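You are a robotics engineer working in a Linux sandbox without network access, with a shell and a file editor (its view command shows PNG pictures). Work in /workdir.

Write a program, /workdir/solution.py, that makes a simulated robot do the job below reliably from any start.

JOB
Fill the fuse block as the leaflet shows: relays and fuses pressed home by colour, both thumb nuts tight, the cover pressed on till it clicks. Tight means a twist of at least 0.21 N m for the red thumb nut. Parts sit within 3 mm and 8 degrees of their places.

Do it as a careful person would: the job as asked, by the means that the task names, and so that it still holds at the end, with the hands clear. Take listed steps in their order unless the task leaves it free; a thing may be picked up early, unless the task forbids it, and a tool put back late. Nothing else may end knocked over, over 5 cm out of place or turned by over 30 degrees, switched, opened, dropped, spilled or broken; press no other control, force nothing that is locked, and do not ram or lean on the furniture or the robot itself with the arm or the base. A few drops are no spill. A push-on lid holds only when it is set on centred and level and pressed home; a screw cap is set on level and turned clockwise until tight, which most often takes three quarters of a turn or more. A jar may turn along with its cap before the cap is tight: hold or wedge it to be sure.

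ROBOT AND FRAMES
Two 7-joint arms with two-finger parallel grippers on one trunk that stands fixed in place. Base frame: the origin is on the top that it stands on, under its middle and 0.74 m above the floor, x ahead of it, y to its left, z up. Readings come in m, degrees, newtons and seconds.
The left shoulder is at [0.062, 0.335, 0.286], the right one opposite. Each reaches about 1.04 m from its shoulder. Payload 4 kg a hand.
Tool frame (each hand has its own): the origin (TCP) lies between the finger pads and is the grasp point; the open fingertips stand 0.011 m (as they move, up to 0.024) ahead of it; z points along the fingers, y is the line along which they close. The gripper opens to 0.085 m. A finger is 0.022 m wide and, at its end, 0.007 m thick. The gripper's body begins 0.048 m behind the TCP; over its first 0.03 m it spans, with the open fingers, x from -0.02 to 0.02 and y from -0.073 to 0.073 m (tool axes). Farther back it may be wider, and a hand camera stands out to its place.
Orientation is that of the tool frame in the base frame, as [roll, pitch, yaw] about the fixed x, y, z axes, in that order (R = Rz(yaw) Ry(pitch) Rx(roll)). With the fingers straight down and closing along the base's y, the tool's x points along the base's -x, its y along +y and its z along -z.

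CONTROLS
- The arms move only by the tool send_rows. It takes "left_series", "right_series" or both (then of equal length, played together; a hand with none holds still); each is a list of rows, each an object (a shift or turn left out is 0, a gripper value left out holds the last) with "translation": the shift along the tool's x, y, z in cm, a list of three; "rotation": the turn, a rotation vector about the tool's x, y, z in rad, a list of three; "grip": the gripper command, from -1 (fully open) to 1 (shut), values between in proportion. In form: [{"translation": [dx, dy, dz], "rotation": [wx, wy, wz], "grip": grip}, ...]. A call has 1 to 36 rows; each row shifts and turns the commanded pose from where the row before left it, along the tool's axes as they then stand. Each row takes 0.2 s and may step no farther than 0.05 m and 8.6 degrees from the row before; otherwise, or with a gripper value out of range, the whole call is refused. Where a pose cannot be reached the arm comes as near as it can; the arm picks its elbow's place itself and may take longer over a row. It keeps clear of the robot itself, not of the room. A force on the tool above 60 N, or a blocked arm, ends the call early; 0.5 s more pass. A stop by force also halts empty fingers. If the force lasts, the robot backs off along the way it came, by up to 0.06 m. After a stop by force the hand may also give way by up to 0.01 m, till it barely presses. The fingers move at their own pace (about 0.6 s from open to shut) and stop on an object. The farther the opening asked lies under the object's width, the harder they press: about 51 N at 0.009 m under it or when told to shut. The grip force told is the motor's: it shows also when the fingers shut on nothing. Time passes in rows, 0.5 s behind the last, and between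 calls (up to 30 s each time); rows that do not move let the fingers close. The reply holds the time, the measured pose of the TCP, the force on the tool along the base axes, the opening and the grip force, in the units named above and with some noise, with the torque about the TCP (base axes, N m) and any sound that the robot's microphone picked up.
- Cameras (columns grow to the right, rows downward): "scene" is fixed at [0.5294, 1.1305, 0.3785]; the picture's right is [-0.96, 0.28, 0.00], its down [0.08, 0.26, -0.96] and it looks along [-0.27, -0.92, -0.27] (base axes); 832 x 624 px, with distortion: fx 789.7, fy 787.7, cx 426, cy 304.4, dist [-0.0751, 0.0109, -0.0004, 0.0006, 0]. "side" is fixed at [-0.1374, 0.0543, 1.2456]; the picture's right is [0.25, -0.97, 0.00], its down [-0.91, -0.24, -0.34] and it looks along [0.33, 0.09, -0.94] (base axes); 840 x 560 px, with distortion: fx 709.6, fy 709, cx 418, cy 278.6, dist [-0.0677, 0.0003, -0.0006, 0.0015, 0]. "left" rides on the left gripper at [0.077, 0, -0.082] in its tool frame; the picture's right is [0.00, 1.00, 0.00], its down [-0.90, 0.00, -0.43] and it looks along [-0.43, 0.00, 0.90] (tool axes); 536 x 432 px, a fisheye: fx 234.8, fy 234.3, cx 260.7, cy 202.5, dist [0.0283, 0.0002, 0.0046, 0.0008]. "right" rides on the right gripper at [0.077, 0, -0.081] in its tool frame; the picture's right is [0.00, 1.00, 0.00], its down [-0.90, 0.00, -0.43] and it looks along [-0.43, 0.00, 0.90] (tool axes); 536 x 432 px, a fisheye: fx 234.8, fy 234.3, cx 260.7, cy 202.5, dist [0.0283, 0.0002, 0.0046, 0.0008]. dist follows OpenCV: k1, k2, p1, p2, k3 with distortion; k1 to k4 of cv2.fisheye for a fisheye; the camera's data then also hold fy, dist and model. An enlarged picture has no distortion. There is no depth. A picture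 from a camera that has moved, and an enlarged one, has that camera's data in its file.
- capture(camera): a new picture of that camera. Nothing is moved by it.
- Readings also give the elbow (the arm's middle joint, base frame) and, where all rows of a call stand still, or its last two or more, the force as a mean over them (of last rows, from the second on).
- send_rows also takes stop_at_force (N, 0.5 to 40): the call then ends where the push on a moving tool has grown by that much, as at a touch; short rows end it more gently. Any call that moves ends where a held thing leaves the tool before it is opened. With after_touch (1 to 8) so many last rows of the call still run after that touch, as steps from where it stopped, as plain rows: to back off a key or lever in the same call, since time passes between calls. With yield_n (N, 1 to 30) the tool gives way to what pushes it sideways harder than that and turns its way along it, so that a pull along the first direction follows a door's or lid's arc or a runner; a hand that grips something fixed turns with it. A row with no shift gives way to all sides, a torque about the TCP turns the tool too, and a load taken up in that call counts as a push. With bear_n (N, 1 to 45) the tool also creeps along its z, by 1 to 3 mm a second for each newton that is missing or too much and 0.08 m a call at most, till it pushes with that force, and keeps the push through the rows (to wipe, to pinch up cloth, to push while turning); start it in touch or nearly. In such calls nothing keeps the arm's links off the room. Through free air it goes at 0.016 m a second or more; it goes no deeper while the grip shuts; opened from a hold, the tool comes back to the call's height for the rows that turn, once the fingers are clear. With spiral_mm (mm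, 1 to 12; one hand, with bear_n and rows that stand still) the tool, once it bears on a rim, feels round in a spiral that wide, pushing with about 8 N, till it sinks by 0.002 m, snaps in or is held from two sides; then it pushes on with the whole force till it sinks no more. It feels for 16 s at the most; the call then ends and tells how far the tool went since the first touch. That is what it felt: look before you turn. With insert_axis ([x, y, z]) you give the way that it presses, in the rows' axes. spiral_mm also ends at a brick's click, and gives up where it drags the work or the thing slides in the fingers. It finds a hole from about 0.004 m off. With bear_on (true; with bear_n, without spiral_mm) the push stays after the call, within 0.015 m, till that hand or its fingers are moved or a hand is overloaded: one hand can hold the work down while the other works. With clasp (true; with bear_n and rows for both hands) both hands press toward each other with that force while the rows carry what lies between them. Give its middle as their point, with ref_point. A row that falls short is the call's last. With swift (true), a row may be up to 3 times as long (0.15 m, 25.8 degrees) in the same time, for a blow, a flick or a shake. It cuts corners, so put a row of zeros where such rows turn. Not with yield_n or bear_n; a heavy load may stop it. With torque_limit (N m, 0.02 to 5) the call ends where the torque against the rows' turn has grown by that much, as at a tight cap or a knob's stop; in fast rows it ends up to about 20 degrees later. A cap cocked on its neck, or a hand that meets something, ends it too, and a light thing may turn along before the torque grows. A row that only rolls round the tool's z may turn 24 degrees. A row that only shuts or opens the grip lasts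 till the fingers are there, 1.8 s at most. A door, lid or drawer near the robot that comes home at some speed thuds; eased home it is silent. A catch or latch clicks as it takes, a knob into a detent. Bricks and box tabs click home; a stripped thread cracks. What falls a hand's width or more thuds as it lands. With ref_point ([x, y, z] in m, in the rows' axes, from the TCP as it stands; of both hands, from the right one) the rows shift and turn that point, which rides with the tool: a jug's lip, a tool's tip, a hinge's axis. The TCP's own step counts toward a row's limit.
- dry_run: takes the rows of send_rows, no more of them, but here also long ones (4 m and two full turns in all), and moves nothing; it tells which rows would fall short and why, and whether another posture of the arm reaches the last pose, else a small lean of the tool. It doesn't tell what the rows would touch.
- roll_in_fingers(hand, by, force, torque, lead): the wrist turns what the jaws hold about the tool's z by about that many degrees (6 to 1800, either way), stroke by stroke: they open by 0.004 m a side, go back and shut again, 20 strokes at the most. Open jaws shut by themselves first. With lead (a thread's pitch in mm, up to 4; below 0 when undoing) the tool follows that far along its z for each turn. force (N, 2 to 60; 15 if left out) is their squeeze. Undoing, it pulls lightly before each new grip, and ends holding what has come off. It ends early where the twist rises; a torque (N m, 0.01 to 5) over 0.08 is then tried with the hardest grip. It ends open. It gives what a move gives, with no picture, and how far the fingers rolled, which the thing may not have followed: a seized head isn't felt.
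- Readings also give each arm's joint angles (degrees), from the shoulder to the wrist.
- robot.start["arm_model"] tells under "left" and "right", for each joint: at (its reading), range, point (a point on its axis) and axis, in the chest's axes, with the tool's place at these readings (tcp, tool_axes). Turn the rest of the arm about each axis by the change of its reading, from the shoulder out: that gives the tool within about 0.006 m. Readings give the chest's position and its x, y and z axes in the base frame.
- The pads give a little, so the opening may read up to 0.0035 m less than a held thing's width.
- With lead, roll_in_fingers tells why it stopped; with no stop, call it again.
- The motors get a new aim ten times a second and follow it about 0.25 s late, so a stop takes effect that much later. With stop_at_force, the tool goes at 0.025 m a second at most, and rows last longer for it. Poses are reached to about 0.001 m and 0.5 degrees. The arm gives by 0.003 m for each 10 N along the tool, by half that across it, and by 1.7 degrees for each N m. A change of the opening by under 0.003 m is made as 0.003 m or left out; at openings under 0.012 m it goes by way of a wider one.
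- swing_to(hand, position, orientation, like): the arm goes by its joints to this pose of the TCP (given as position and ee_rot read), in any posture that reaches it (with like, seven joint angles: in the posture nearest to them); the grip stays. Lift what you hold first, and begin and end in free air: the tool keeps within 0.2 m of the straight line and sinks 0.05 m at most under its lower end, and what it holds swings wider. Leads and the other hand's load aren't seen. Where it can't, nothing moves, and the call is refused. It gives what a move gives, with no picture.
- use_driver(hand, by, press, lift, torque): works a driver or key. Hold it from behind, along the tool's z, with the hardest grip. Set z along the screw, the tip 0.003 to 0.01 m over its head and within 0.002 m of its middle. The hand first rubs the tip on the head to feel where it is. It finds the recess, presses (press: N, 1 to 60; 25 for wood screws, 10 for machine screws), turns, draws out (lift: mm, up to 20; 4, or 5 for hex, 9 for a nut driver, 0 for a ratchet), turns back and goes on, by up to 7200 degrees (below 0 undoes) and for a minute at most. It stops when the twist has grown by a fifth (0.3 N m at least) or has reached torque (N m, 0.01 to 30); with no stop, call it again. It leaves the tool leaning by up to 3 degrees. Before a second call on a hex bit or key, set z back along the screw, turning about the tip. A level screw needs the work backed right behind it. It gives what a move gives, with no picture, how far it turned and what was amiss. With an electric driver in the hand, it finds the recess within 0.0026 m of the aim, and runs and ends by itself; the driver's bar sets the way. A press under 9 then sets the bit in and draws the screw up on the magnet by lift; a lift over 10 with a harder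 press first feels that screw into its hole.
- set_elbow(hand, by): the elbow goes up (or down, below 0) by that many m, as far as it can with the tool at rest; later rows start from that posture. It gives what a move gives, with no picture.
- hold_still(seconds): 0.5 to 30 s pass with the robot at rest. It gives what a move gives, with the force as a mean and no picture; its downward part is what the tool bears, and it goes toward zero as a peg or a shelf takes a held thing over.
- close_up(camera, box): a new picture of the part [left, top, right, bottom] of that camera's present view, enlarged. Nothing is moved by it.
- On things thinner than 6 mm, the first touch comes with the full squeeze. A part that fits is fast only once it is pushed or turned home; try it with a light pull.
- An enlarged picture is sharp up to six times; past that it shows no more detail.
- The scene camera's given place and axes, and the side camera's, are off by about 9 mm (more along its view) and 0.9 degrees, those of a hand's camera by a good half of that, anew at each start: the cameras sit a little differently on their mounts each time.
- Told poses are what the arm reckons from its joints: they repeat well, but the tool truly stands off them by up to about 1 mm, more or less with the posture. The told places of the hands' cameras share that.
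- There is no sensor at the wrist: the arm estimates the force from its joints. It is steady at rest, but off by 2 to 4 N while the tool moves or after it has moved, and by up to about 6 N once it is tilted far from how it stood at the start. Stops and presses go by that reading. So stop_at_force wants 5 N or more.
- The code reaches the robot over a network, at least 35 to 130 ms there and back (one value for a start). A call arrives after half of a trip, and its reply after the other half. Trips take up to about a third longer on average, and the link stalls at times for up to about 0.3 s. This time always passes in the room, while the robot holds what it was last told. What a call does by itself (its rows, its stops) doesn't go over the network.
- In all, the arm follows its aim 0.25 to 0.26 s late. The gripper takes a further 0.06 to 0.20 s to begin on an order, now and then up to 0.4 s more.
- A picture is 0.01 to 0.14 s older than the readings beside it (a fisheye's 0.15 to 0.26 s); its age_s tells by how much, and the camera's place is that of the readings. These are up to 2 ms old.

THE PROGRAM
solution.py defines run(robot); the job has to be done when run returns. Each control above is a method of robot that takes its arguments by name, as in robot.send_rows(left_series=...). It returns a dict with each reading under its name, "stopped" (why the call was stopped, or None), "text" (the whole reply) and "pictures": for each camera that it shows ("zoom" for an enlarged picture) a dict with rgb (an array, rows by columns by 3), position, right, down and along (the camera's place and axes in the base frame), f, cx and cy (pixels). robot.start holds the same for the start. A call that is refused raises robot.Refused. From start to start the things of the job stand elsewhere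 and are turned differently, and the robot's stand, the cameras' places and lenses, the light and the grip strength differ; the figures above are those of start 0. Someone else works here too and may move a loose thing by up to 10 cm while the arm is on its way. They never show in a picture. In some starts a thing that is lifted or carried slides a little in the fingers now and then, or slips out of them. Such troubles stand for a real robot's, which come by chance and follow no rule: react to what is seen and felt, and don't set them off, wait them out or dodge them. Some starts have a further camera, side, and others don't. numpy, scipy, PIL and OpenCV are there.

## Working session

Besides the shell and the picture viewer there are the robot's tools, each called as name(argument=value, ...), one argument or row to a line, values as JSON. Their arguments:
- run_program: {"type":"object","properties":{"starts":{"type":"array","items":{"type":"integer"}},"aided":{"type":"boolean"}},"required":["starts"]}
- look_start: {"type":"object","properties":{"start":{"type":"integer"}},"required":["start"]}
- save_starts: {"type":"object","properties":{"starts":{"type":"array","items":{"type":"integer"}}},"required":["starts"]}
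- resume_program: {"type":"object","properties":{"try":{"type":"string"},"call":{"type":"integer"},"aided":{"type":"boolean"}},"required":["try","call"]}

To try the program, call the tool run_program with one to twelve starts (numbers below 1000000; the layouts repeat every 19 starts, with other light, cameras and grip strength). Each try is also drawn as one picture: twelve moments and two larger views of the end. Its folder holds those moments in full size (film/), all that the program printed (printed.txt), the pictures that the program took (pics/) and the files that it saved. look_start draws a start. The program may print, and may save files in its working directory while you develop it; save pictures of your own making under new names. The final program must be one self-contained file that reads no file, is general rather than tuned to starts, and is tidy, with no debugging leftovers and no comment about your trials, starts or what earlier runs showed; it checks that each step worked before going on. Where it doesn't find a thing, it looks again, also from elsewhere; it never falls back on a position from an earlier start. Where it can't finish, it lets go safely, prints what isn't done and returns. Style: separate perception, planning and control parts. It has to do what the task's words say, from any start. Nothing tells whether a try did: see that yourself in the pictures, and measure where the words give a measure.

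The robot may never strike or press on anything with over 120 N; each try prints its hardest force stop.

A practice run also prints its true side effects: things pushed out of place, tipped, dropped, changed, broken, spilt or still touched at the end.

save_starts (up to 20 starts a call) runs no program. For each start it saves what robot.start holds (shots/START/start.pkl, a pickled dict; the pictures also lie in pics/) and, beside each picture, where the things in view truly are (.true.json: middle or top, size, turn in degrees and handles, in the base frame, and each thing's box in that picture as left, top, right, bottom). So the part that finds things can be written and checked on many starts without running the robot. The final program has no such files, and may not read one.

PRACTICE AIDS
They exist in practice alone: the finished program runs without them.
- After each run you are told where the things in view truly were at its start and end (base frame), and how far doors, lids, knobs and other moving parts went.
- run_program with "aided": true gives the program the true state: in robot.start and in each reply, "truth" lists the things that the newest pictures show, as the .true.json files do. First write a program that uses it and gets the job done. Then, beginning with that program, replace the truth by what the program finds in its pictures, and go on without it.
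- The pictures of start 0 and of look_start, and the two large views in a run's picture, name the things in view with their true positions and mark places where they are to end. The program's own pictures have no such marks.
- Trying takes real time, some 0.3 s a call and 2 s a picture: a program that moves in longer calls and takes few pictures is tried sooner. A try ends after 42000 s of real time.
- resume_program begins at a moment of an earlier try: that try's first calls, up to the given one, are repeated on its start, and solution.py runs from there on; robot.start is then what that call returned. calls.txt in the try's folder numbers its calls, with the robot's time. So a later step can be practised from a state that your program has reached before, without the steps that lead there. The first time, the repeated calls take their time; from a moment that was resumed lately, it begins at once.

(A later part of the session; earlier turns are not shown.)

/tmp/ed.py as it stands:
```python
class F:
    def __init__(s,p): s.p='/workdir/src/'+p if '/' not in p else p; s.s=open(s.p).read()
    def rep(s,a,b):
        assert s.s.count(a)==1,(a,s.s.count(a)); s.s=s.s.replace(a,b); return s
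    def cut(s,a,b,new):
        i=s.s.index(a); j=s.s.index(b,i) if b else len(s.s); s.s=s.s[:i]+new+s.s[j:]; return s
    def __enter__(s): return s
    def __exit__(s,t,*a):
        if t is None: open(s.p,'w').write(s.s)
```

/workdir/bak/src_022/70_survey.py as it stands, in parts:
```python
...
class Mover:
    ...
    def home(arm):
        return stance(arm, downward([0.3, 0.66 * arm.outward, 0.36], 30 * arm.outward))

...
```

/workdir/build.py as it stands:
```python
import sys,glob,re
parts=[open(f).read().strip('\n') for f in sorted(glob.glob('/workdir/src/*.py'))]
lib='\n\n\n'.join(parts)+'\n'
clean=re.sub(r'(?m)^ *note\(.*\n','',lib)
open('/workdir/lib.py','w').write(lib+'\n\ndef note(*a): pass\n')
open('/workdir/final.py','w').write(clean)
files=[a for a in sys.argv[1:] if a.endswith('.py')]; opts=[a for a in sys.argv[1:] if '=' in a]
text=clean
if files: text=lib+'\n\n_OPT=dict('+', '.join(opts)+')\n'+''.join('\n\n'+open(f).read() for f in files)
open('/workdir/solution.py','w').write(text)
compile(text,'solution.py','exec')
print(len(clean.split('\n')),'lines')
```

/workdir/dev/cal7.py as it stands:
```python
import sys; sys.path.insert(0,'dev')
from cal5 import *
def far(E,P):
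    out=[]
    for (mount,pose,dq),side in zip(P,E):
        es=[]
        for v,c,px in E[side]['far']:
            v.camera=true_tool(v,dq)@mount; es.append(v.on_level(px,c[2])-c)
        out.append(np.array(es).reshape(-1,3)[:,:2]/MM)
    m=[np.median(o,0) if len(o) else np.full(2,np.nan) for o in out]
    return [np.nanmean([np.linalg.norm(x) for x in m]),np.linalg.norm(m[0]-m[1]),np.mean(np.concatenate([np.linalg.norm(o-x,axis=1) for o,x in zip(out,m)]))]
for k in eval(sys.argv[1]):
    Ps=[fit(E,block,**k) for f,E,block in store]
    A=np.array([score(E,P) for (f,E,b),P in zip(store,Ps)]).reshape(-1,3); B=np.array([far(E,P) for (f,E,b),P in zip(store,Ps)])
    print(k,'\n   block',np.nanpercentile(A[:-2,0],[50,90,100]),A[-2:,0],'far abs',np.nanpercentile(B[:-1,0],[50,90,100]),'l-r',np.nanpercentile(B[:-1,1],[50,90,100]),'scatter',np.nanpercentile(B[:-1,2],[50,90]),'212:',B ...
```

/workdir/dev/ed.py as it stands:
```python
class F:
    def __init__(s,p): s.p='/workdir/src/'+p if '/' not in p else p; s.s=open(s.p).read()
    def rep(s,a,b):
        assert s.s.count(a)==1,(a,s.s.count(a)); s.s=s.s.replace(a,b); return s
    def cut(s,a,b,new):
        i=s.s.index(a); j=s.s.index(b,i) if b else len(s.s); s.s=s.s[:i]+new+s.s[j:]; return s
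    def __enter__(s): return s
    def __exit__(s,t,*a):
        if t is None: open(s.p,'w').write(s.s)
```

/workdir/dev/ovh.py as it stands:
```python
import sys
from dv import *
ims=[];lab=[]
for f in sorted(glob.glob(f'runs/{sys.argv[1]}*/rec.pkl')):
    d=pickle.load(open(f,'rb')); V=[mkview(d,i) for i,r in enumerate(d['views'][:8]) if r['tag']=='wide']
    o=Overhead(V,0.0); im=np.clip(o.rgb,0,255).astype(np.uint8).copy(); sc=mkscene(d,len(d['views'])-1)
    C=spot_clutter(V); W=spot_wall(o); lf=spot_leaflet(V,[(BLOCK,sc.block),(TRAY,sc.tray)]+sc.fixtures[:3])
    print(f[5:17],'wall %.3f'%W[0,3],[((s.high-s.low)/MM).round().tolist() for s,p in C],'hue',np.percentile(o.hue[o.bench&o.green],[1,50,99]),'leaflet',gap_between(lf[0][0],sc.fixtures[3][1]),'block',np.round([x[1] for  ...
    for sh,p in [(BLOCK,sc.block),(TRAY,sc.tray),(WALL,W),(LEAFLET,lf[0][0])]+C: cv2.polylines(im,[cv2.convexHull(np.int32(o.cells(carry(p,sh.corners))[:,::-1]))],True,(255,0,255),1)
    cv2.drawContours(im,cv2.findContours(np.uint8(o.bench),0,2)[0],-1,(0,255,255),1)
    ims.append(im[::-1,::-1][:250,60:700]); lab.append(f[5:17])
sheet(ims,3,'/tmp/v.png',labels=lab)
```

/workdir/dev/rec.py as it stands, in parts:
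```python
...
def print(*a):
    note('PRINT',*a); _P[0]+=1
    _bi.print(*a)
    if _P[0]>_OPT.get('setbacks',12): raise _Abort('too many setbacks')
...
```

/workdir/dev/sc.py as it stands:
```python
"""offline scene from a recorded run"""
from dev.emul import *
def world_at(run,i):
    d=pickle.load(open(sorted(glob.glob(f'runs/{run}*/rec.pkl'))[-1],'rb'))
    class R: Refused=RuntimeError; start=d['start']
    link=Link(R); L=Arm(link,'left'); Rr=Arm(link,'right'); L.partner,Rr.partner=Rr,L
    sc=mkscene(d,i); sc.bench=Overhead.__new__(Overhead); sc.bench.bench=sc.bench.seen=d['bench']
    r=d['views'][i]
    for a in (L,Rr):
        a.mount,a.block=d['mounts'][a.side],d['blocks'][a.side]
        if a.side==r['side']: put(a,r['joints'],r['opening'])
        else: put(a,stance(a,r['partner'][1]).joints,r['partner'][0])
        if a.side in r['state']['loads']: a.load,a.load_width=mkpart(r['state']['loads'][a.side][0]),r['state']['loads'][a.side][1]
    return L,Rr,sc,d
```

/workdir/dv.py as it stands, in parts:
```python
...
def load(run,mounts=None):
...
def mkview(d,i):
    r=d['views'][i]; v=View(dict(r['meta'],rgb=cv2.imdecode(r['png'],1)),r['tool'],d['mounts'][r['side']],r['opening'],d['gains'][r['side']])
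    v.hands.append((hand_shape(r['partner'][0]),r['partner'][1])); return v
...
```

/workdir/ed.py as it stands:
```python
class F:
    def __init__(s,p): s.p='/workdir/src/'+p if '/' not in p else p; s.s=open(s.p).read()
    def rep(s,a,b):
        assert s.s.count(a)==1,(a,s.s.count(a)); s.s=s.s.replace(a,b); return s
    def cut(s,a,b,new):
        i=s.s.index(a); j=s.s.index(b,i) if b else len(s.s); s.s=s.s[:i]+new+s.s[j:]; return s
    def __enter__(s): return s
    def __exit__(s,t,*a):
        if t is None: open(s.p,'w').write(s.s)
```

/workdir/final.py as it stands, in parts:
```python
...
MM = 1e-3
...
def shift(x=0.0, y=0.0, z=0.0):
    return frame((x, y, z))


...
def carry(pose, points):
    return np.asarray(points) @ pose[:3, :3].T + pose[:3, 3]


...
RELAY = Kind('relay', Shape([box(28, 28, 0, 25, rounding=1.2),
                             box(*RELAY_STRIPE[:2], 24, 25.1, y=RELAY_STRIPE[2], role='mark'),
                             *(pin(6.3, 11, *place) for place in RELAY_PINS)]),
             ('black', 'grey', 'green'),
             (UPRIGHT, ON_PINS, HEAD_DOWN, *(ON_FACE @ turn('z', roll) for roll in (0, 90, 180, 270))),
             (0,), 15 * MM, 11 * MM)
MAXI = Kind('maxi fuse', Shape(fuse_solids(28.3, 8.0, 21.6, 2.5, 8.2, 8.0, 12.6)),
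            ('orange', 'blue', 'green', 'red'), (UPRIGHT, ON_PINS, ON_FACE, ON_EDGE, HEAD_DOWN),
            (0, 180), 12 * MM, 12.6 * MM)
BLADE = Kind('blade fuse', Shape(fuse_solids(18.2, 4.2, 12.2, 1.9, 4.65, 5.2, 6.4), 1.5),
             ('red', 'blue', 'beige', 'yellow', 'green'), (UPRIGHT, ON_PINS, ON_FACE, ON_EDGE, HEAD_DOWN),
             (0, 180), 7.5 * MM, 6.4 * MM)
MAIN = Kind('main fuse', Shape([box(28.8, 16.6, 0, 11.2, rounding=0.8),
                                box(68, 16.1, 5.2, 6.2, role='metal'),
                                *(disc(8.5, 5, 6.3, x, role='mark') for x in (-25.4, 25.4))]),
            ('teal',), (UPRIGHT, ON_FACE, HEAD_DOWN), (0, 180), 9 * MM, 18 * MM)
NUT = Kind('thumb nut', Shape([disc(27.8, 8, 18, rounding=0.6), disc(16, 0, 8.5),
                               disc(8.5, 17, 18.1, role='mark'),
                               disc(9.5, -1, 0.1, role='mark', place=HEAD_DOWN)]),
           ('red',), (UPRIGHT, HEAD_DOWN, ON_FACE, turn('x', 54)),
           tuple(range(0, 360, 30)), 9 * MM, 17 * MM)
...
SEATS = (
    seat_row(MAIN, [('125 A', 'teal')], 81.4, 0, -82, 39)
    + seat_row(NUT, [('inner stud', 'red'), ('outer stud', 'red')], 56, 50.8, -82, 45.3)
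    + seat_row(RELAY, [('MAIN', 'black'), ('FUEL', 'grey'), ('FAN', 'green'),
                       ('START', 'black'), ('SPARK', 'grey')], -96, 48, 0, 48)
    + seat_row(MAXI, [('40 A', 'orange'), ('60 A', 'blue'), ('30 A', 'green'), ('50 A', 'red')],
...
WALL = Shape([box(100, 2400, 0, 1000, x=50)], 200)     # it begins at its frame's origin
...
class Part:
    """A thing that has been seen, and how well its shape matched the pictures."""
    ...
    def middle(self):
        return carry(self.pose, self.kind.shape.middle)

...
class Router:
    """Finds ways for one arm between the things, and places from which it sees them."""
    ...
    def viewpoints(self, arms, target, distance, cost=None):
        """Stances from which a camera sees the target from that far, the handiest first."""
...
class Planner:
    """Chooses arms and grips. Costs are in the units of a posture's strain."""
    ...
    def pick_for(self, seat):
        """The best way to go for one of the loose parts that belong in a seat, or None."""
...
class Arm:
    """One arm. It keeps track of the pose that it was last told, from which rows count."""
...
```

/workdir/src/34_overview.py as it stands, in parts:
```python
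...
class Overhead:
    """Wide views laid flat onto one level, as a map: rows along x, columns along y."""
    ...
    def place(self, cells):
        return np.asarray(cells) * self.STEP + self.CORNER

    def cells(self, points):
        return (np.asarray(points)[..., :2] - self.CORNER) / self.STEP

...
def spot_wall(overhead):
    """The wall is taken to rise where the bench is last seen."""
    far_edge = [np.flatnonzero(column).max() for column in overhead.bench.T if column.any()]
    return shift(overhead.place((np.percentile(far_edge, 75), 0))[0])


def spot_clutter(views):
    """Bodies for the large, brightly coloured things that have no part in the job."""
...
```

View /tmp/v.png

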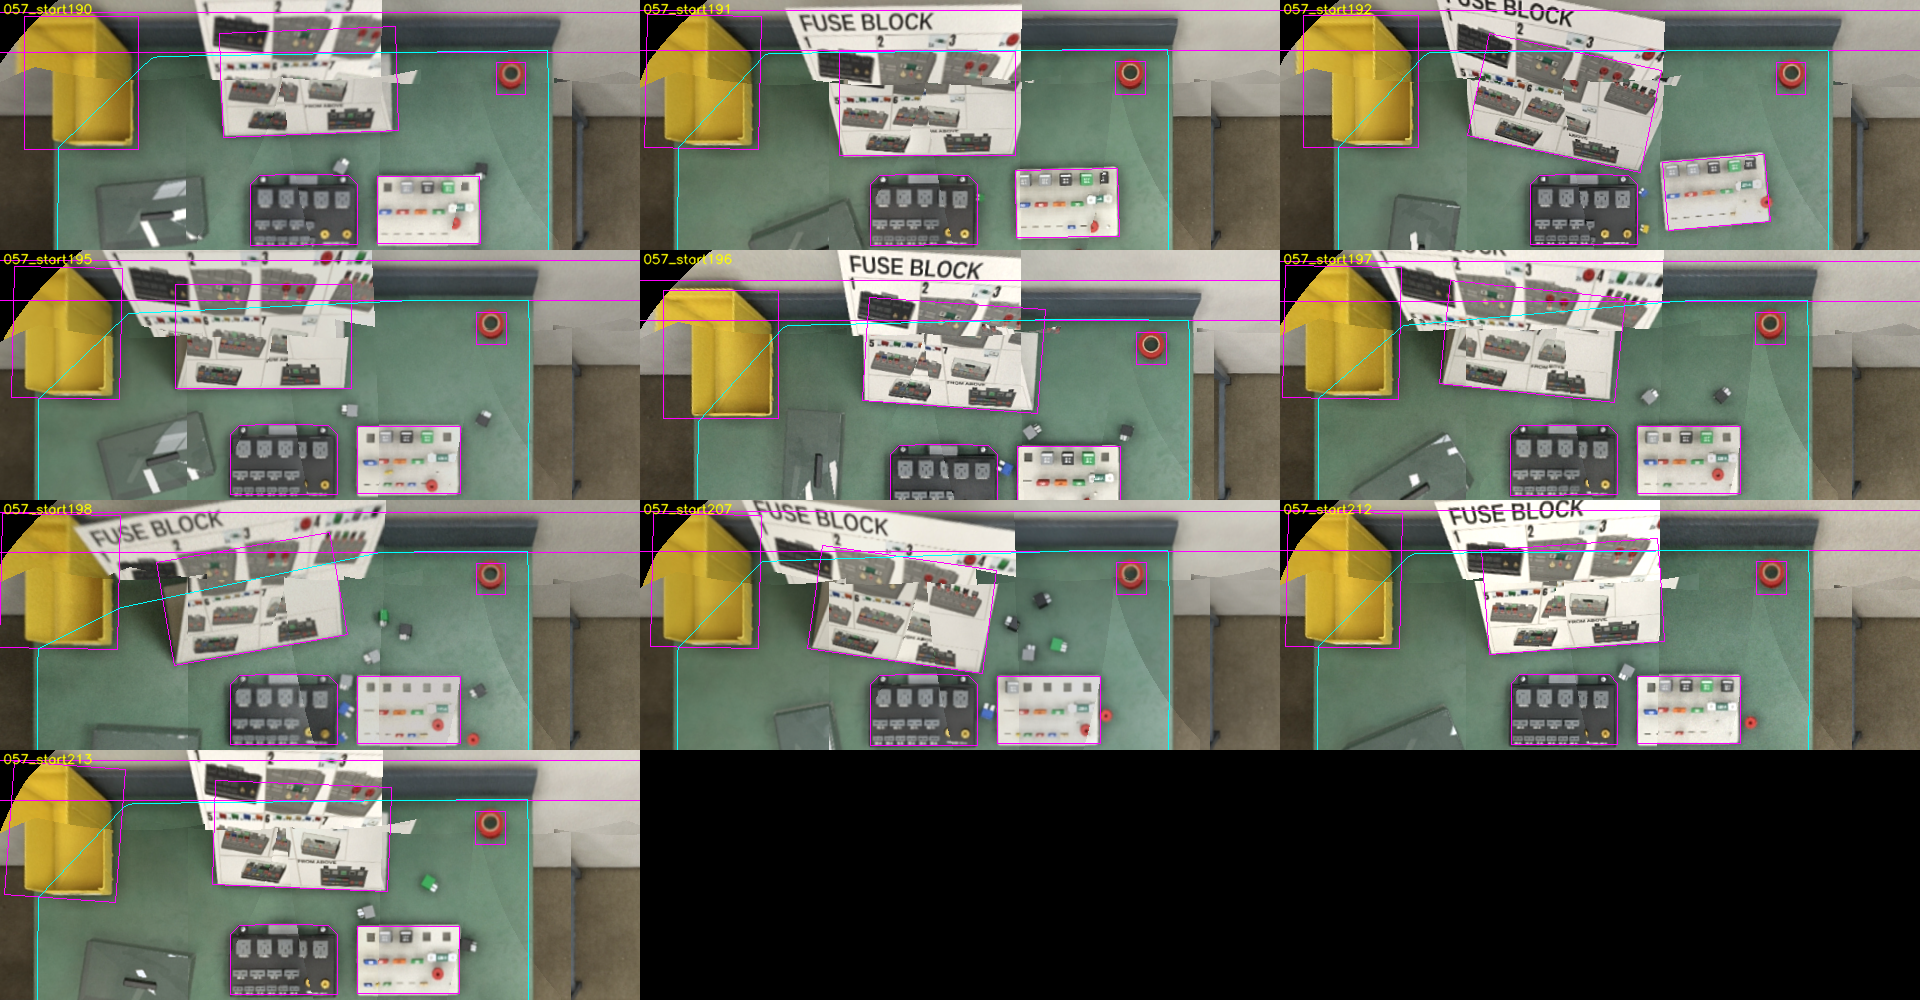

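```bash
cd /workdir && cat src/44_grips.py; grep -n "class Kind" -A45 src/20_things.py
```

```text
# ======================================================================================
# Planning: grips, and how a part gets from where it lies to its seat
# ======================================================================================

HOVER = 70 * MM
PAD_WIDTH = 22 * MM
RELEASE = 6 * MM                # how much wider than a fitted part the jaws open to leave it
LEAST_DEPTH = 5 * MM            # of a grip from above; the pads squeeze a part out of a shallower one
LEAST_BITE = 5                  # square mm on which each pad has to bear
SURE_PAD = np.float32([(9.5, -36), (9.5, -1.5), (-9.5, -1.5), (-9.5, -36)])    # a pad less its rim, in mm


@dataclass(eq=False)
class Grip:
    """How the jaws take a part: the tool's pose in the part's frame."""
    pose: np.ndarray
    width: float
    cost: float = 0.0
    play: float = 8 * MM
    rough: bool = False     # whether the part may turn as the jaws shut

    @property
    def opening(self):
        return self.width + self.play


def grip_round(shape, tips, cost=0.0):
    """The grip with the fingertips at a pose in a shape's frame, centred on what is between the pads.

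    None if the pads would hardly get hold of the body.
    """
    back = invert(tips)
    x, y, z = carry(back, shape.skeleton).T
    held = y[(np.abs(x) < PAD_WIDTH / 2) & (z < -0.3 * MM)]
    if len(held) < 6 or np.ptp(held) > 0.07:
        return None
    corners = [carry(back, np.vstack(solid.rings)) / MM for solid in shape.solids if solid.role == 'body']
    bite = min(sum(bearing_area(points * [1, side, 1], (side * held).max() / MM) for points in corners) for side in (1, -1))
    if bite < LEAST_BITE:
        return None
    return Grip(tips @ shift(y=(held.min() + held.max()) / 2, z=-tip_reach(np.ptp(held))), np.ptp(held), cost + 40 / bite)


def bearing_area(corners, pad):
    """The area in which a pad at some y bears on a solid; all in mm, from the middle between the fingertips."""
    face = corners[np.abs(corners[:, 1] - pad) < 1.2]
    if len(face) < 3 or corners[:, 1].max() > pad + 1.2:
        return 0.0
    return cv2.intersectConvexConvex(cv2.convexHull(np.float32(face[:, ::2])), SURE_PAD)[0]


@functools.cache
def fitting_grips(kind):
    """The grips from above with which a part can be put into its seat."""
    yaws = {NUT: range(0, 360, 30), RELAY: range(0, 360, 90)}.get(kind, (0, 180))
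    most = {NUT: 0, BLADE: 50, COVER: 40}.get(kind, 30)
    shares = [share for share in (1, 0.8, 0.55) if share * kind.hold_depth > LEAST_DEPTH]
    grips = []
    for yaw, lean, share in itertools.product(yaws, range(-most, most + 1, 10), shares):
        depth, slope = share * kind.hold_depth, np.radians(abs(lean))
        corner = np.sign(lean) * min(PAD_WIDTH / 2, depth / 2 / max(np.tan(slope), 0.01))
        tips = (downward([0, 0, kind.shape.high[2] - depth], yaw) @ shift(x=-corner)
                @ turn('y', lean) @ shift(x=np.sign(lean) * PAD_WIDTH / 2))
        grips.append(grip_round(kind.shape, tips, abs(lean) / 3 + 16 * (1 - share) ** 2))
    return [grip for grip in grips if grip]


def lifting_grips(part):
    """The grips with which a part can be lifted from the way it lies."""
    shape, grips = part.kind.shape, []
    corners = carry(part.pose, shape.body_corners) - part.middle
    if part.kind is not NUT:
        closings = [axis for axis in part.pose[:3, :3].T if abs(axis[2]) < 0.6]
    elif abs(part.pose[2, 2]) > 0.95:
        closings = [turn('z', heading)[:3, 0] for heading in range(0, 180, 30)]
    else:
        closings = [unit(np.cross(UP, part.pose[:3, 2]))]
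    height = np.ptp(corners[:, 2])
    levels = (0.4 * MM, 1.2 * MM) if height < 10 * MM else (0.15 * height, 0.6 * height)
    for closing, level, side, lean in itertools.product(closings, levels, (1, -1), (0, 15, -15, 30, -30, 45, -45)):
        across = side * unit(closing * [1, 1, abs(closing[2]) > 0.09])
        down = unit(across[2] * across - UP)
        lowest_line = frame(part.middle, np.c_[np.cross(across, down), across, down]) @ shift(z=(corners @ down).max() - level)
        for offset in np.sign(lean) * np.array([4, 0, -4, -8, -12]) if lean else (0, 6, -6, 12.1, -12.1):
            tips = lowest_line @ shift(x=offset * MM) @ turn('y', lean) @ shift(x=np.sign(lean) * PAD_WIDTH / 2)
            grips.append(grip_round(shape, invert(part.pose) @ tips, abs(lean) / 6))
    return [replace(grip, cost=grip.cost + extra, play=play * MM) for grip in grips if grip for play, extra in ((8, 0), (4, 5))]


def fishing_grips(part, block):
    """Rough grips that shut along the block's rows, for a part that is lodged between them."""
    local = invert(block) @ part.pose
    corners, pins_ahead = carry(local, part.kind.shape.corners), abs(local[0, 2])
    (left, _, bottom), (right, _, top), own = corners.min(0), corners.max(0), carry(invert(block), part.middle)[1]
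    lines = [y for y in (*AISLES, own, own + 4 * MM, own - 4 * MM) if abs(y - own) < 10 * MM]
    return [Grip(invert(part.pose) @ block @ downward([(left + right) / 2, y, level + tip_reach(0.01)], yaw),
                 right - left, (abs(y - own) + level - bottom) / (2 * MM) + 25 * pins_ahead ** 2, 6 * MM, rough=True)
            for y, yaw, level in itertools.product(lines, (90, -90), np.arange(bottom + 0.5 * MM, (bottom + top) / 2, 2 * MM))]


def dragging_grips(part):
    """The poses in which the shut fingers are just over a part, to press on it and drag it along."""
    top, grips = [*part.middle[:2], carry(part.pose, part.kind.shape.corners)[:, 2].max()], []
    touches = ((0, 0), (0, 7), (0, -7), (20, 0), (-20, 0), (40, 0), (-40, 0))
    for yaw, (lean, offset) in itertools.product(range(0, 360, 30), touches):
        pose = fingertips_over(top, downward((0, 0, 0), yaw, lean)) @ shift(x=offset * MM)
        grips.append(Grip(invert(part.pose) @ pose, 0.0, abs(lean) / 6 + abs(offset) / 4, 0.0))
    return grips


def fingertips_over(point, attitude):
    """The tool's pose, turned in some way, with the lowest bit of the shut hand just over a point."""
    corners = carry(attitude, hand_shape(0).corners)
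    return frame(point + 0.5 * MM * UP - corners[corners[:, 2] < corners[:, 2].min() + 0.1 * MM].mean(0)) @ attitude


def leaves_room(giving, taking):
    """Whether the other hand can take a part with its grip while one hand holds it; the fingertips may just touch."""
    return taking.pose[:3, 2] @ giving.pose[:3, 2] < 0.4 and all(
        room([(hand_shape(first), giving.pose)], [(hand_shape(second), backed(taking.pose, 1.7 * MM))], MM) > 0.7 * MM
        for first, second in ((giving.width, taking.width), (giving.width, taking.opening), (giving.opening, taking.width)))


def upward(pose):
    """The steepest way up for a tool that does not lead along the line on which its jaws close."""
    return unit(UP - pose[2, 1] * pose[:3, 1])


def above(pose, height):
    return frame(height * upward(pose)) @ pose


def backed(pose, distance):
    return pose @ shift(z=-distance)


def swept(shape, pose, way):
    """A shape at some places along a straight shift."""
    return [(shape, frame(way * share) @ pose) for share in np.linspace(0, 1, int(np.linalg.norm(way) / (8 * MM)))[1:]]


def cheapest(options, rest_of_cost, limit=np.inf):
    """An option of nearly the least total cost, and that cost; the rest is only worked out where it matters.

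    options: pairs of a first cost and an option.
    """
    best = None
    for cost, option in sorted(options, key=lambda pair: pair[0]):
        if cost >= limit - 1.5 * (best is not None):
            break
        total = cost + rest_of_cost(option)
        if total < limit:
            best, limit = option, total
    return best, limit if best is not None else np.inf


@dataclass
class Pick:
    """An arm goes for a part, to 'fit' it, 'pass' it to the other hand, or 'move', 'drag' or 'fish' it to a better place."""
    arm: 'Arm'
    part: Part
    grip: Grip
    purpose: str

    @property
    def pose(self):
        return self.part.pose @ self.grip.pose

    @property
    def way_out(self):
        """The direction in which the hand comes back; a part in a slot has to come straight up."""
        return upward(self.pose) if self.part.pose[2, 2] > 0.8 else -self.pose[:3, 2]

    def drawn_back(self, distance):
        return frame(distance * self.way_out) @ self.pose


class Planner:
    """Chooses arms and grips. Costs are in the units of a posture's strain."""
    DETOURS = {'fit': 0.0, 'pass': 9.0, 'move': 30.0, 'drag': 34.0, 'fish': 40.0}

    def __init__(self, arms, scene):
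        self.arms, self.scene = arms, scene
        self.tried = []     # tool poses that have had their turn
        self.chance = np.random.default_rng(0)

    def posture_cost(self, arm, pose, start):
        """The cost of the postures for a short straight way to a pose."""
        first = stance(arm, start)
        last = first and stance(arm, pose)
        if not last or np.abs(first.joints - last.joints).max() > 40:
            return np.inf
        gaps = [gap_between(pose, other) for other in self.tried if np.abs(other - pose)[:3, 3].max() < 8 * MM]
        apart = arms_apart(arm, first.joints, arm.partner, arm.partner.home.joints)
        return (max(first.strain, last.strain) + first.travel / 90 + 400 * max(0.0, 0.135 - apart)
                + 5 * sum(angle < 8 for _, angle in gaps)
                + 10 * sum(np.abs(first.joints - joints).max() < 20 for joints in arm.barred))

    @staticmethod
    def crowding(grip, drawn_back, bodies, held=()):
        """The cost of the tight places on the open hand's way to a grip."""
        way = [(hand_shape(grip.opening), drawn_back(gap * MM)) for gap in (0, 3, 15, 32, 50, 70)]
        shut = [(hand_shape(grip.width), drawn_back(0))]
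        if min(lowest(shut + way), room(shut + way[:1], bodies, MM)) < 0 or room(way[:1], held, MM) < 0.3 * MM:
            return np.inf
        least = room(way[1:], bodies, 3 * MM)
        from_robot = room(way[-1:], [body for body in bodies if body[0] in (ARM_BASE, TRUNK)], 12 * MM)
        return 2 * (3 - least / MM) + 12 - from_robot / MM if least > 0.4 * MM else np.inf

    def seating(self, arm, seat, grip):
        """The pose in the block's frame in which an arm with that grip seats a part, and its cost."""
        def tool(pose):
            return self.scene.block @ pose @ grip.pose

        def first_cost(pose):
            cost = self.posture_cost(arm, tool(pose), above(tool(pose), HOVER))
            return cost + abs(stance(arm, tool(pose)).joints[6]) / 40 if seat.kind is NUT and cost < np.inf else cost

        poses = [seat.pose @ turn('z', twin) for twin in seat.kind.twins]
        stray = next(filter(self.scene.on_block, self.scene.loose_for(seat)), None)
        bodies = self.scene.bodies(without=stray, loose=seat.kind is not COVER)
        return cheapest([(first_cost(pose), pose) for pose in poses], lambda pose: self.crowding(
            Grip(grip.pose, grip.width, play=RELEASE), functools.partial(above, tool(pose)), bodies))

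    def fitting_ways(self, seat):
        """For each arm, the grips with which it can fill a seat, and how much more than the best each costs."""
        grips = fitting_grips(seat.kind)
        if seat.kind is NUT:
            costs = {arm: self.seating(arm, seat, grips[0])[1] for arm in self.arms}
            ways = {arm: [(grip.cost + costs[arm], grip) for grip in grips] for arm in self.arms}
        else:
            ways = {arm: [(grip.cost + self.seating(arm, seat, grip)[1], grip) for grip in grips] for arm in self.arms}
        least = min(cost for arm in ways for cost, _ in ways[arm])
        return {arm: sorted(((cost - least, grip) for cost, grip in ways[arm] if cost < np.inf), key=lambda way: way[0])
                for arm in ways}

    def pick_for(self, seat):
        """The best way to go for one of the loose parts that belong in a seat, or None."""
        parts, ways = self.scene.loose_for(seat), self.fitting_ways(seat)
        if not any(ways.values()):
            raise Setback('neither hand can get at the seat')
        best, limit = self.useful_pick(parts, ways)
        for purpose, part in itertools.product(('move', 'drag', 'fish'), parts):
            if limit > self.DETOURS[purpose]:
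                grips, spare = self.grips_for(purpose, part), limit - self.DETOURS[purpose]
                pick, cost = (self.dragging_pick(part, grips, spare) if purpose == 'drag'
                              else self.lifting_pick(part, grips, spare, purpose))
                best, limit = pick or best, min(cost + self.DETOURS[purpose], limit)
        self.tried += [best.pose] if best else []
        return best

    def grips_for(self, purpose, part):
        if purpose == 'fish':
            return fishing_grips(part, self.scene.block) if self.scene.on_block(part) else []
        if purpose == 'drag':
            return dragging_grips(part)
        return fitting_grips(part.kind) if purpose == 'fit' else lifting_grips(part)

    def adjusted(self, pick, pose):
        """A pick fitted anew to its part, as near as can be to a tool pose; None if it is no longer free."""
        picks = [replace(pick, grip=grip) for grip in self.grips_for(pick.purpose, pick.part)
                 if grip.play == pick.grip.play and abs(grip.width - pick.grip.width) < 2.5 * MM]
        nearest = min(picks, key=lambda other: np.dot(gap_between(other.pose, pose), (1 / MM, 1)), default=None)
        return nearest if nearest and self.pick_cost(nearest) < np.inf else None

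    def pick_cost(self, pick):
        cost = self.posture_cost(pick.arm, pick.pose, pick.drawn_back(HOVER))
        if cost == np.inf:
            return cost
        cost += 40 * max(0.0, 0.7 - pick.part.quality)
        cost += self.crowding(pick.grip, pick.drawn_back, self.scene.bodies(without=pick.part), [pick.part.body])
        if cost < np.inf and self.scene.is_wedged(pick.part):
            return np.inf if pick.purpose == 'drag' else cost + self.steadying(pick)[1] / 2
        return cost

    def placing_cost(self, place):
        cost = self.posture_cost(place.arm, place.pose, place.drawn_back(HOVER))
        return cost if cost == np.inf else cost + self.crowding(place.grip, place.drawn_back, self.scene.bodies())

    def lifting_pick(self, part, grips, limit, purpose='move'):
        """The best pick that just lifts a part, and its cost, if that is under a limit."""
        options = [(grip.cost, Pick(arm, part, grip, purpose)) for grip in grips for arm in self.arms]
        return cheapest(options, self.pick_cost, limit)

    def dragging_pick(self, part, grips, limit):
        """The best pick that drags a part into the open, and its cost, if that is under a limit."""
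        ways = self.drag_ways(part)
        least = min((cost for cost, _ in ways), default=np.inf)

        def rest_of_cost(pick):
            cost = self.pick_cost(pick)
            return cost if cost == np.inf else cost + self.drag_way(pick, ways)[1] - least

        options = [(grip.cost + least, Pick(arm, part, grip, 'drag')) for grip in grips for arm in self.arms]
        return cheapest(options, rest_of_cost, limit)

    def drag_ways(self, part):
        """The free level shifts of a part, each after its cost: that of the way, and of lifting it from the end."""
        bodies, bench, shape = self.scene.bodies(without=part), self.scene.bench, part.kind.shape
        raised, grips, found = shift(z=2 * MM) @ part.pose, lifting_grips(part), []
        tightest = min(room([(shape, raised)], bodies), MM) - 0.3 * MM
        ways = [length * turn('z', heading)[:3, 0] for length in (0.03, 0.05, 0.08, 0.11, 0.16) for heading in range(0, 360, 30)]
        clearances = pick_pixels(bench.clearances(bodies, bench_edge=True), bench.cells(part.middle + ways)[:, ::-1])
        for way, clear in zip(ways, clearances):
            if clear > shape.radius and room(swept(shape, raised, way), bodies) > tightest:
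                lifting = self.lifting_pick(replace(part, pose=frame(way) @ part.pose), grips, 20)[1]
                found.append((100 * max(0.05 - clear, 0) + 30 * np.linalg.norm(way) + min(lifting, 25), way))
        return found

    def drag_way(self, pick, ways):
        """The best of a part's ways along which the dragging hand gets too, and its cost."""
        bodies = self.scene.bodies(without=pick.part)

        def hand_cost(way):
            cost = self.posture_cost(pick.arm, frame(way) @ pick.pose, pick.pose) / 4
            return cost if cost < np.inf and room(swept(hand_shape(0), pick.pose, way), bodies) > MM else np.inf

        return cheapest(ways, hand_cost)

    def steadying(self, pick):
        """The tool pose in which the other hand holds the tray down while a part is pulled out of it, and its cost."""
        arm, shut, options = pick.arm.partner, Grip(UPRIGHT, 0.0, play=0.0), []
        pulling = [(hand_shape(pick.grip.opening), pick.drawn_back(gap)) for gap in (0, 0.025, 0.05)]
        joints = stance(pick.arm, pick.pose).joints
        for distance, heading in itertools.product((0.03, 0.05), range(0, 360, 30)):
            spot = np.r_[pick.part.middle[:2], TRAY_TOP] + distance * turn('z', heading)[:3, 0]
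            on_tray = carry(invert(self.scene.tray), [spot, pick.part.middle])
            pushed, pulled = (TRAY.high[:2] + [[1], [-1]] * point[:2] for point in on_tray)
            leverage = (pushed / pulled).min()      # about the tray's edges
            attitudes = [tipped(heading + 180, lean) @ downward((0, 0, 0), heading + yaw)
                         for lean in (35, 50) for yaw in range(0, 360, 90)]
            options += [(50 * (1 - leverage), fingertips_over(spot, attitude)) for attitude in attitudes if leverage > 0.45]

        def rest_of_cost(pose):
            cost = self.posture_cost(arm, pose, backed(pose, HOVER))
            if (cost == np.inf or arms_apart(arm, stance(arm, pose).joints, pick.arm, joints) < 0.115
                    or room([(hand_shape(0), backed(pose, gap)) for gap in (0, HOVER)], pulling) < 6 * MM):
                return np.inf
            return cost + self.crowding(shut, functools.partial(backed, pose), self.scene.bodies())

        return cheapest(options, rest_of_cost)

    def useful_pick(self, parts, ways):
        """The best pick after which the part can be fitted, straight away or by the other hand."""
        options = [(cost, Pick(arm, part, grip, 'fit')) for part in parts if part.pose[2, 2] > 0.8
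                   for arm in self.arms for cost, grip in ways[arm]]
        best, limit = cheapest(options, self.pick_cost)
        options = [(self.DETOURS['pass'] + grip.cost + ways[arm.partner][0][0], Pick(arm, part, grip, 'pass'))
                   for part in parts if limit > self.DETOURS['pass'] and part.pose[2, 2] <= 0.8
                   for grip in lifting_grips(part) for arm in self.arms if ways[arm.partner] and grip.cost < 11]
        passing, cost = cheapest(options, lambda pick: self.passing_cost(pick, ways[pick.arm.partner]), limit)
        return (passing, cost) if passing else (best, limit)

    def passing_cost(self, pick, ways):
        upright = [grip for grip in fitting_grips(pick.part.kind) if grip.pose[2, 2] < -0.999]
        shallowest = max(grip.pose[2, 3] for grip in upright)
        if not any(leaves_room(pick.grip, grip) for grip in upright if grip.pose[2, 3] > shallowest - 0.1 * MM):
            return np.inf
        cost = self.pick_cost(pick)
        taking = (dear for dear, grip in ways if cost < np.inf and leaves_room(pick.grip, grip))
        return cost + next(taking, np.inf) - ways[0][0]

    def meeting(self, giver, giving, ways):
        """The pose in which a hand best holds a part out, and the other hand's grip on it."""
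        options = []
        for cost, grip in itertools.islice((way for way in ways if leaves_room(giving, way[1])), 4):
            inward = unit(grip.pose[:3, 2] - giving.pose[:3, 2]) * giver.outward
            total = giving.pose[:3, 2] + grip.pose[:3, 2]
            down = unit(total) if np.linalg.norm(total) > 0.3 else unit(np.cross(inward, giving.pose[:3, 1]))
            axes = np.array([np.cross(inward, -down), inward, -down])
            rolls = range(0, 360, 30) if np.linalg.norm(total) < 0.3 else (0, 25, -25)
            for x, z, roll in itertools.product((0.34, 0.42), (0.13, 0.19), rolls):
                part = shift(x, 0, z) @ turn('y', roll) @ frame(axes=axes)
                options.append((cost + 30 * (z - 0.13) + (abs(roll) == 25), (part, grip)))
        best, _ = cheapest(options, lambda option: self.meeting_cost(giver, giving, *option))
        if best is None:
            raise Setback('the hands find no way to meet')
        return best

    def taking(self, giver, ways, planned):
        """The grip near a planned tool pose with which the other hand takes over what a hand holds out, or None."""
        giving, part = giver.load_grip, giver.load_in_place.pose
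        turns = [(cost, gap_between(part @ grip.pose, planned)[1], grip) for cost, grip in ways]
        options = [(cost + angle / 5, grip) for cost, angle, grip in turns if angle < 25]
        return cheapest(options, lambda grip: 0.0 if leaves_room(giving, grip) else np.inf)[0]

    def meeting_cost(self, giver, giving, part, taking):
        hands = [(giver, giving), (giver.partner, taking)]
        cost = sum(self.posture_cost(arm, part @ grip.pose, backed(part @ grip.pose, HOVER)) for arm, grip in hands)
        bodies = [(hand_shape(grip.opening), backed(part @ grip.pose, gap)) for _, grip in hands for gap in (0, HOVER)]
        return cost if cost < np.inf and min(lowest(bodies), room(bodies, self.scene.bodies())) > 25 * MM else np.inf

    def showing(self, arm):
        """Tool poses at which an arm shows the part in its hand to the other one, and that one looks at it."""
        tips = arm.load_grip.pose @ shift(z=tip_reach(arm.load_width))
        looks = [(0.0, Grip(backed(tips @ turn('x', side) @ turn('z', roll), 0.06), 0.02))
                 for side in (90, -90) for roll in (0, 180)]
        part, look = self.meeting(arm, arm.load_grip, looks)
        return part @ arm.load_grip.pose, part @ look.pose

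    def resting_place(self, arm, seat):
        """Where an arm can lay its part on the bare bench, if possible so that it can go on to its seat."""
        load, grip, shape = arm.load, arm.load_grip, arm.load.kind.shape
        options, bodies = [], self.scene.bodies()
        spots = self.scene.free_spots(min(shape.radius, 0.07))[:40]
        for rest, twin, heading in itertools.product(load.kind.rests, load.kind.twins, range(0, 360, 30)):
            pose = turn('z', heading) @ rest @ turn('z', twin) @ frame(-shape.middle)
            lean = 1 + (pose @ grip.pose)[2, 2]
            if lean < 0.4:
                low = lowest([(shape, pose), (hand_shape(grip.width), pose @ grip.pose)])
                options += [(number / 4 + 10 * np.linalg.norm(spot - arm.pose[:2, 3]) + 10 * lean + self.chance.uniform(0, 4),
                             Part(load.kind, load.colour, shift(*spot, 0.7 * MM - low) @ pose, 1.0))
                            for number, spot in enumerate(spots)]
        places = (Pick(arm, part, grip, 'move') for _, part in sorted(options, key=lambda pair: pair[0]))
        places = (place for place in places if room([place.part.body], bodies) > 10 * MM and self.placing_cost(place) < 8)
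        places, ways = list(itertools.islice(places, 8)), self.fitting_ways(seat)
        if not places:
            raise Setback(f'there is no place to set the {load} down')
        return next((place for place in places if self.useful_pick([place.part], ways)[1] < 24), places[0])
97:class Kind:
98-    """A sort of part. Its frame lies in the middle of its body's underside, z up when fitted."""
99-    name: str
100-    shape: Shape
101-    colours: tuple
102-    rests: tuple        # the ways in which it can lie on a level top
103-    twins: tuple        # turns about z after which it fits just as well
104-    hold_depth: float   # how far below its top the fingertips go to fit it
105-    engage: float       # how far above its seat it first meets the block
106-
107-    @property
108-    def size(self):
109-        return self.shape.high - self.shape.low
110-
111-    @functools.cached_property
112-    def attitudes(self):
113-        return self.turned_about(self.rests)
114-
115-    @functools.cached_property
116-    def leanings(self):
117-        """The attitudes half way between upright or head down and lying, as against a socket."""
118-        rolls = (0, 90, 180, 270) if self is RELAY else (0,)
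119-        return self.turned_about([turn('x', tilt) @ turn('z', roll) for tilt in (45, 135) for roll in rolls])
120-
121-    def turned_about(self, rests):
122-        """Some ways to lie at all headings that look different, each standing on the level z = 0."""
123-        found = {}
124-        for rest, heading in itertools.product(rests, range(0, 360, 15)):
125-            pose = turn('z', heading) @ rest
126-            corners = carry(pose, self.shape.body_corners if rest is UPRIGHT else self.shape.corners)
127-            pose = frame([*-carry(pose, self.shape.middle)[:2], -corners[:, 2].min()]) @ pose
128-            looks = frozenset(map(tuple, np.round(carry(pose, self.shape.corners) / MM, 1) + 0.0))
129-            found.setdefault(looks, pose)
130-        return list(found.values())
131-
132-
133-def fuse_solids(width, depth, height, head, pitch, pin_width, pin_length):
134-    return [box(width, depth, 0, height - head + 0.5, rounding=0.3),
135-            box(width + 0.95, depth + 0.9, height - head, height, rounding=0.3),
136-            pin(pin_width, pin_length, -pitch), pin(pin_width, pin_length, pitch)]
137-
138-
139-UPRIGHT, ON_PINS, HEAD_DOWN = np.eye(4), np.eye(4), turn('x', 180)    # upright, the pins are in the tray's slots
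140-ON_FACE, ON_EDGE = turn('x', 90), turn('y', 90)
141-RELAY_PINS = ((0, 8, 0), (-8.4, 0, 90), (8.4, 0, 90), (0, -8.4, 90))
142-RELAY_STRIPE = (21.7, 3.8, 9.7)     # length, width and distance from the middle
```

```bash
cd /workdir && cat > dev/wall1.py <<'E'
import sys,time; sys.path.insert(0,'dev')
from dv import *
from sc import *
L,R,scene,d=world_at('057_start207',10**0*-1)
V=[mkview(d,i) for i in range(8)]; scene.bench=Overhead(V,0.0)
scene.fixtures=scene.fixtures[:4]+[(WALL,spot_wall(scene.bench))]+spot_clutter(V)
for a in(L,R): put(a,a.home.joints,0.085)
rng=np.random.default_rng(1); others=[p for p in scene.loose if p.middle[0]<0.45]
for kind,colour in((RELAY,'green'),(MAXI,'orange'),(BLADE,'red'),(NUT,'red'),(MAIN,'teal')):
    seat=next(s for s in SEATS if s.kind is kind and s.colour==colour)
    for x in(0.65,0.68,0.70,0.715):
        out=[]
        for y in(-0.11,-0.2,-0.36):
            A=[a for a in kind.attitudes if a[2,2]<0.5 or kind in(NUT,MAIN)]; pose=shift(x,y)@A[rng.integers(len(A))]
            over=carry(pose,kind.shape.corners)[:,0].max()-0.732
            part=Part(kind,colour,shift(-max(over,0))@pose,1.0); scene.loose=[p for p in others if (p.kind,p.colour)!=(kind,colour)]+[part]
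            t=time.process_time(); p=Planner((L,R),scene).pick_for(seat)
            vp=[next(Router(scene).viewpoints([L,R],part.middle,dist),None) is not None for dist in(0.2,0.35)]
            out.append('%s %s view %d%d %.0fs'%(p and p.purpose,p and p.arm.side[0],*vp,time.process_time()-t))
        print(kind.name,x,' | '.join(out),flush=True)
E
./py dev/wall1.py
```

```text
relay 0.65 pass r view 11 2s | pass r view 11 3s | drag r view 11 5s
relay 0.68 pass r view 11 2s | pass r view 11 3s | drag r view 11 8s
relay 0.7 move l view 11 16s | move l view 11 7s | drag r view 11 5s
relay 0.715 None None view 11 16s | None None view 11 8s | None None view 01 5s
maxi fuse 0.65 pass r view 11 2s | pass l view 11 1s | move r view 11 5s
maxi fuse 0.68 pass l view 11 2s | drag r view 11 7s | drag r view 11 4s
maxi fuse 0.7 pass l view 11 2s | drag r view 11 14s | drag r view 01 6s
maxi fuse 0.715 None None view 11 9s | None None view 01 9s | None None view 01 4s
blade fuse 0.65 pass l view 11 2s | drag r view 11 8s | pass r view 11 2s
blade fuse 0.68 pass l view 11 1s | drag r view 11 8s | drag r view 11 5s
blade fuse 0.7 move l view 11 9s | drag r view 11 11s | drag r view 01 9s
blade fuse 0.715 None None view 01 7s | None None view 01 6s | None None view 01 6s
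thumb nut 0.65 move r view 11 1s | pass l view 11 1s | drag r view 11 4s
thumb nut 0.68 pass l view 11 1s | move r view 11 24s | drag r view 11 2s
thumb nut 0.7 move l view 11 28s | pass l view 11 3s | drag r view 11 2s
thumb nut 0.715 None None view 11 5s | None None view 01 19s | None None view 01 2s
main fuse 0.65 pass r view 11 1s | pass l view 11 2s | fit r view 11 1s
main fuse 0.68 move l view 11 8s | drag r view 11 7s | move r view 11 2s
main fuse 0.7 drag r view 11 5s | drag r view 11 6s | None None view 01 2s
main fuse 0.715 None None view 11 9s | None None view 01 5s | None None view 01 2s
```

```bash
cd /workdir && ./py - <<'E'
from ed import F
with F('34_overview.py') as f:
    f.rep('''    """The wall is taken to rise where the bench is last seen."""''','''    """The wall is taken to rise where the bench ends, which is a little beyond its outline in the map."""''')
    f.rep("return shift(overhead.place((np.percentile(far_edge, 75), 0))[0])","return shift(overhead.place((np.percentile(far_edge, 75), 0))[0] + 10 * MM)")
E
python build.py; sed -i 's/for x in(0.65,0.68,0.70,0.715)/for x in(0.71,0.73)/' dev/wall1.py; ./py dev/wall1.py; ./py - <<'E'
from dv import *
for f in sorted(glob.glob('runs/057*/rec.pkl'))[:6]:
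    d=pickle.load(open(f,'rb')); V=[mkview(d,i) for i in range(8)]; o=Overhead(V,0.0)
    col=int(o.cells([0,-0.2])[1]); r=np.flatnonzero((o.green&(o.hue<180)&(o.value>70))[:,col]); 
    print(f[5:17],'%.4f'%spot_wall(o)[0,3],o.place((r.max(),0))[0].round(4),o.value[r.max()-3:r.max()+4,col].round())
E
```

```text
2781 lines
relay 0.71 pass r view 11 3s | drag r view 11 11s | drag r view 11 4s
relay 0.73 move l view 11 6s | pass r view 11 3s | None None view 01 7s
maxi fuse 0.71 pass r view 11 3s | pass l view 11 2s | drag r view 01 3s
maxi fuse 0.73 move l view 11 8s | None None view 01 7s | move r view 11 2s
blade fuse 0.71 drag r view 11 5s | drag r view 11 12s | drag r view 01 5s
blade fuse 0.73 None None view 01 7s | None None view 01 7s | None None view 01 5s
thumb nut 0.71 move l view 11 8s | move r view 11 17s | drag r view 01 2s
thumb nut 0.73 None None view 11 6s | None None view 11 4s | None None view 11 2s
main fuse 0.71 pass r view 11 2s | drag r view 11 4s | None None view 01 2s
main fuse 0.73 pass l view 11 2s | None None view 01 4s | move r view 01 2s
057_start190 0.7275 0.73 [86. 83. 78. 70. 61. 54. 51.]
057_start191 0.7325 0.735 [84. 80. 76. 70. 62. 60. 62.]
057_start192 0.7325 0.7325 [90. 87. 81. 70. 65. 64. 66.]
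057_start195 0.7325 0.7325 [93. 89. 87. 81. 69. 59. 54.]
057_start196 0.6825 0.685 [91. 87. 84. 70. 70. 70. 71.]
057_start197 0.7312 0.745 [69. 69. 71. 73. 74. 76. 79.]
```

```bash
cd /workdir && cp -r src bak/src_058
python build.py dev/rec.py setbacks=25 tmax=4500
```

```text
2781 lines
```

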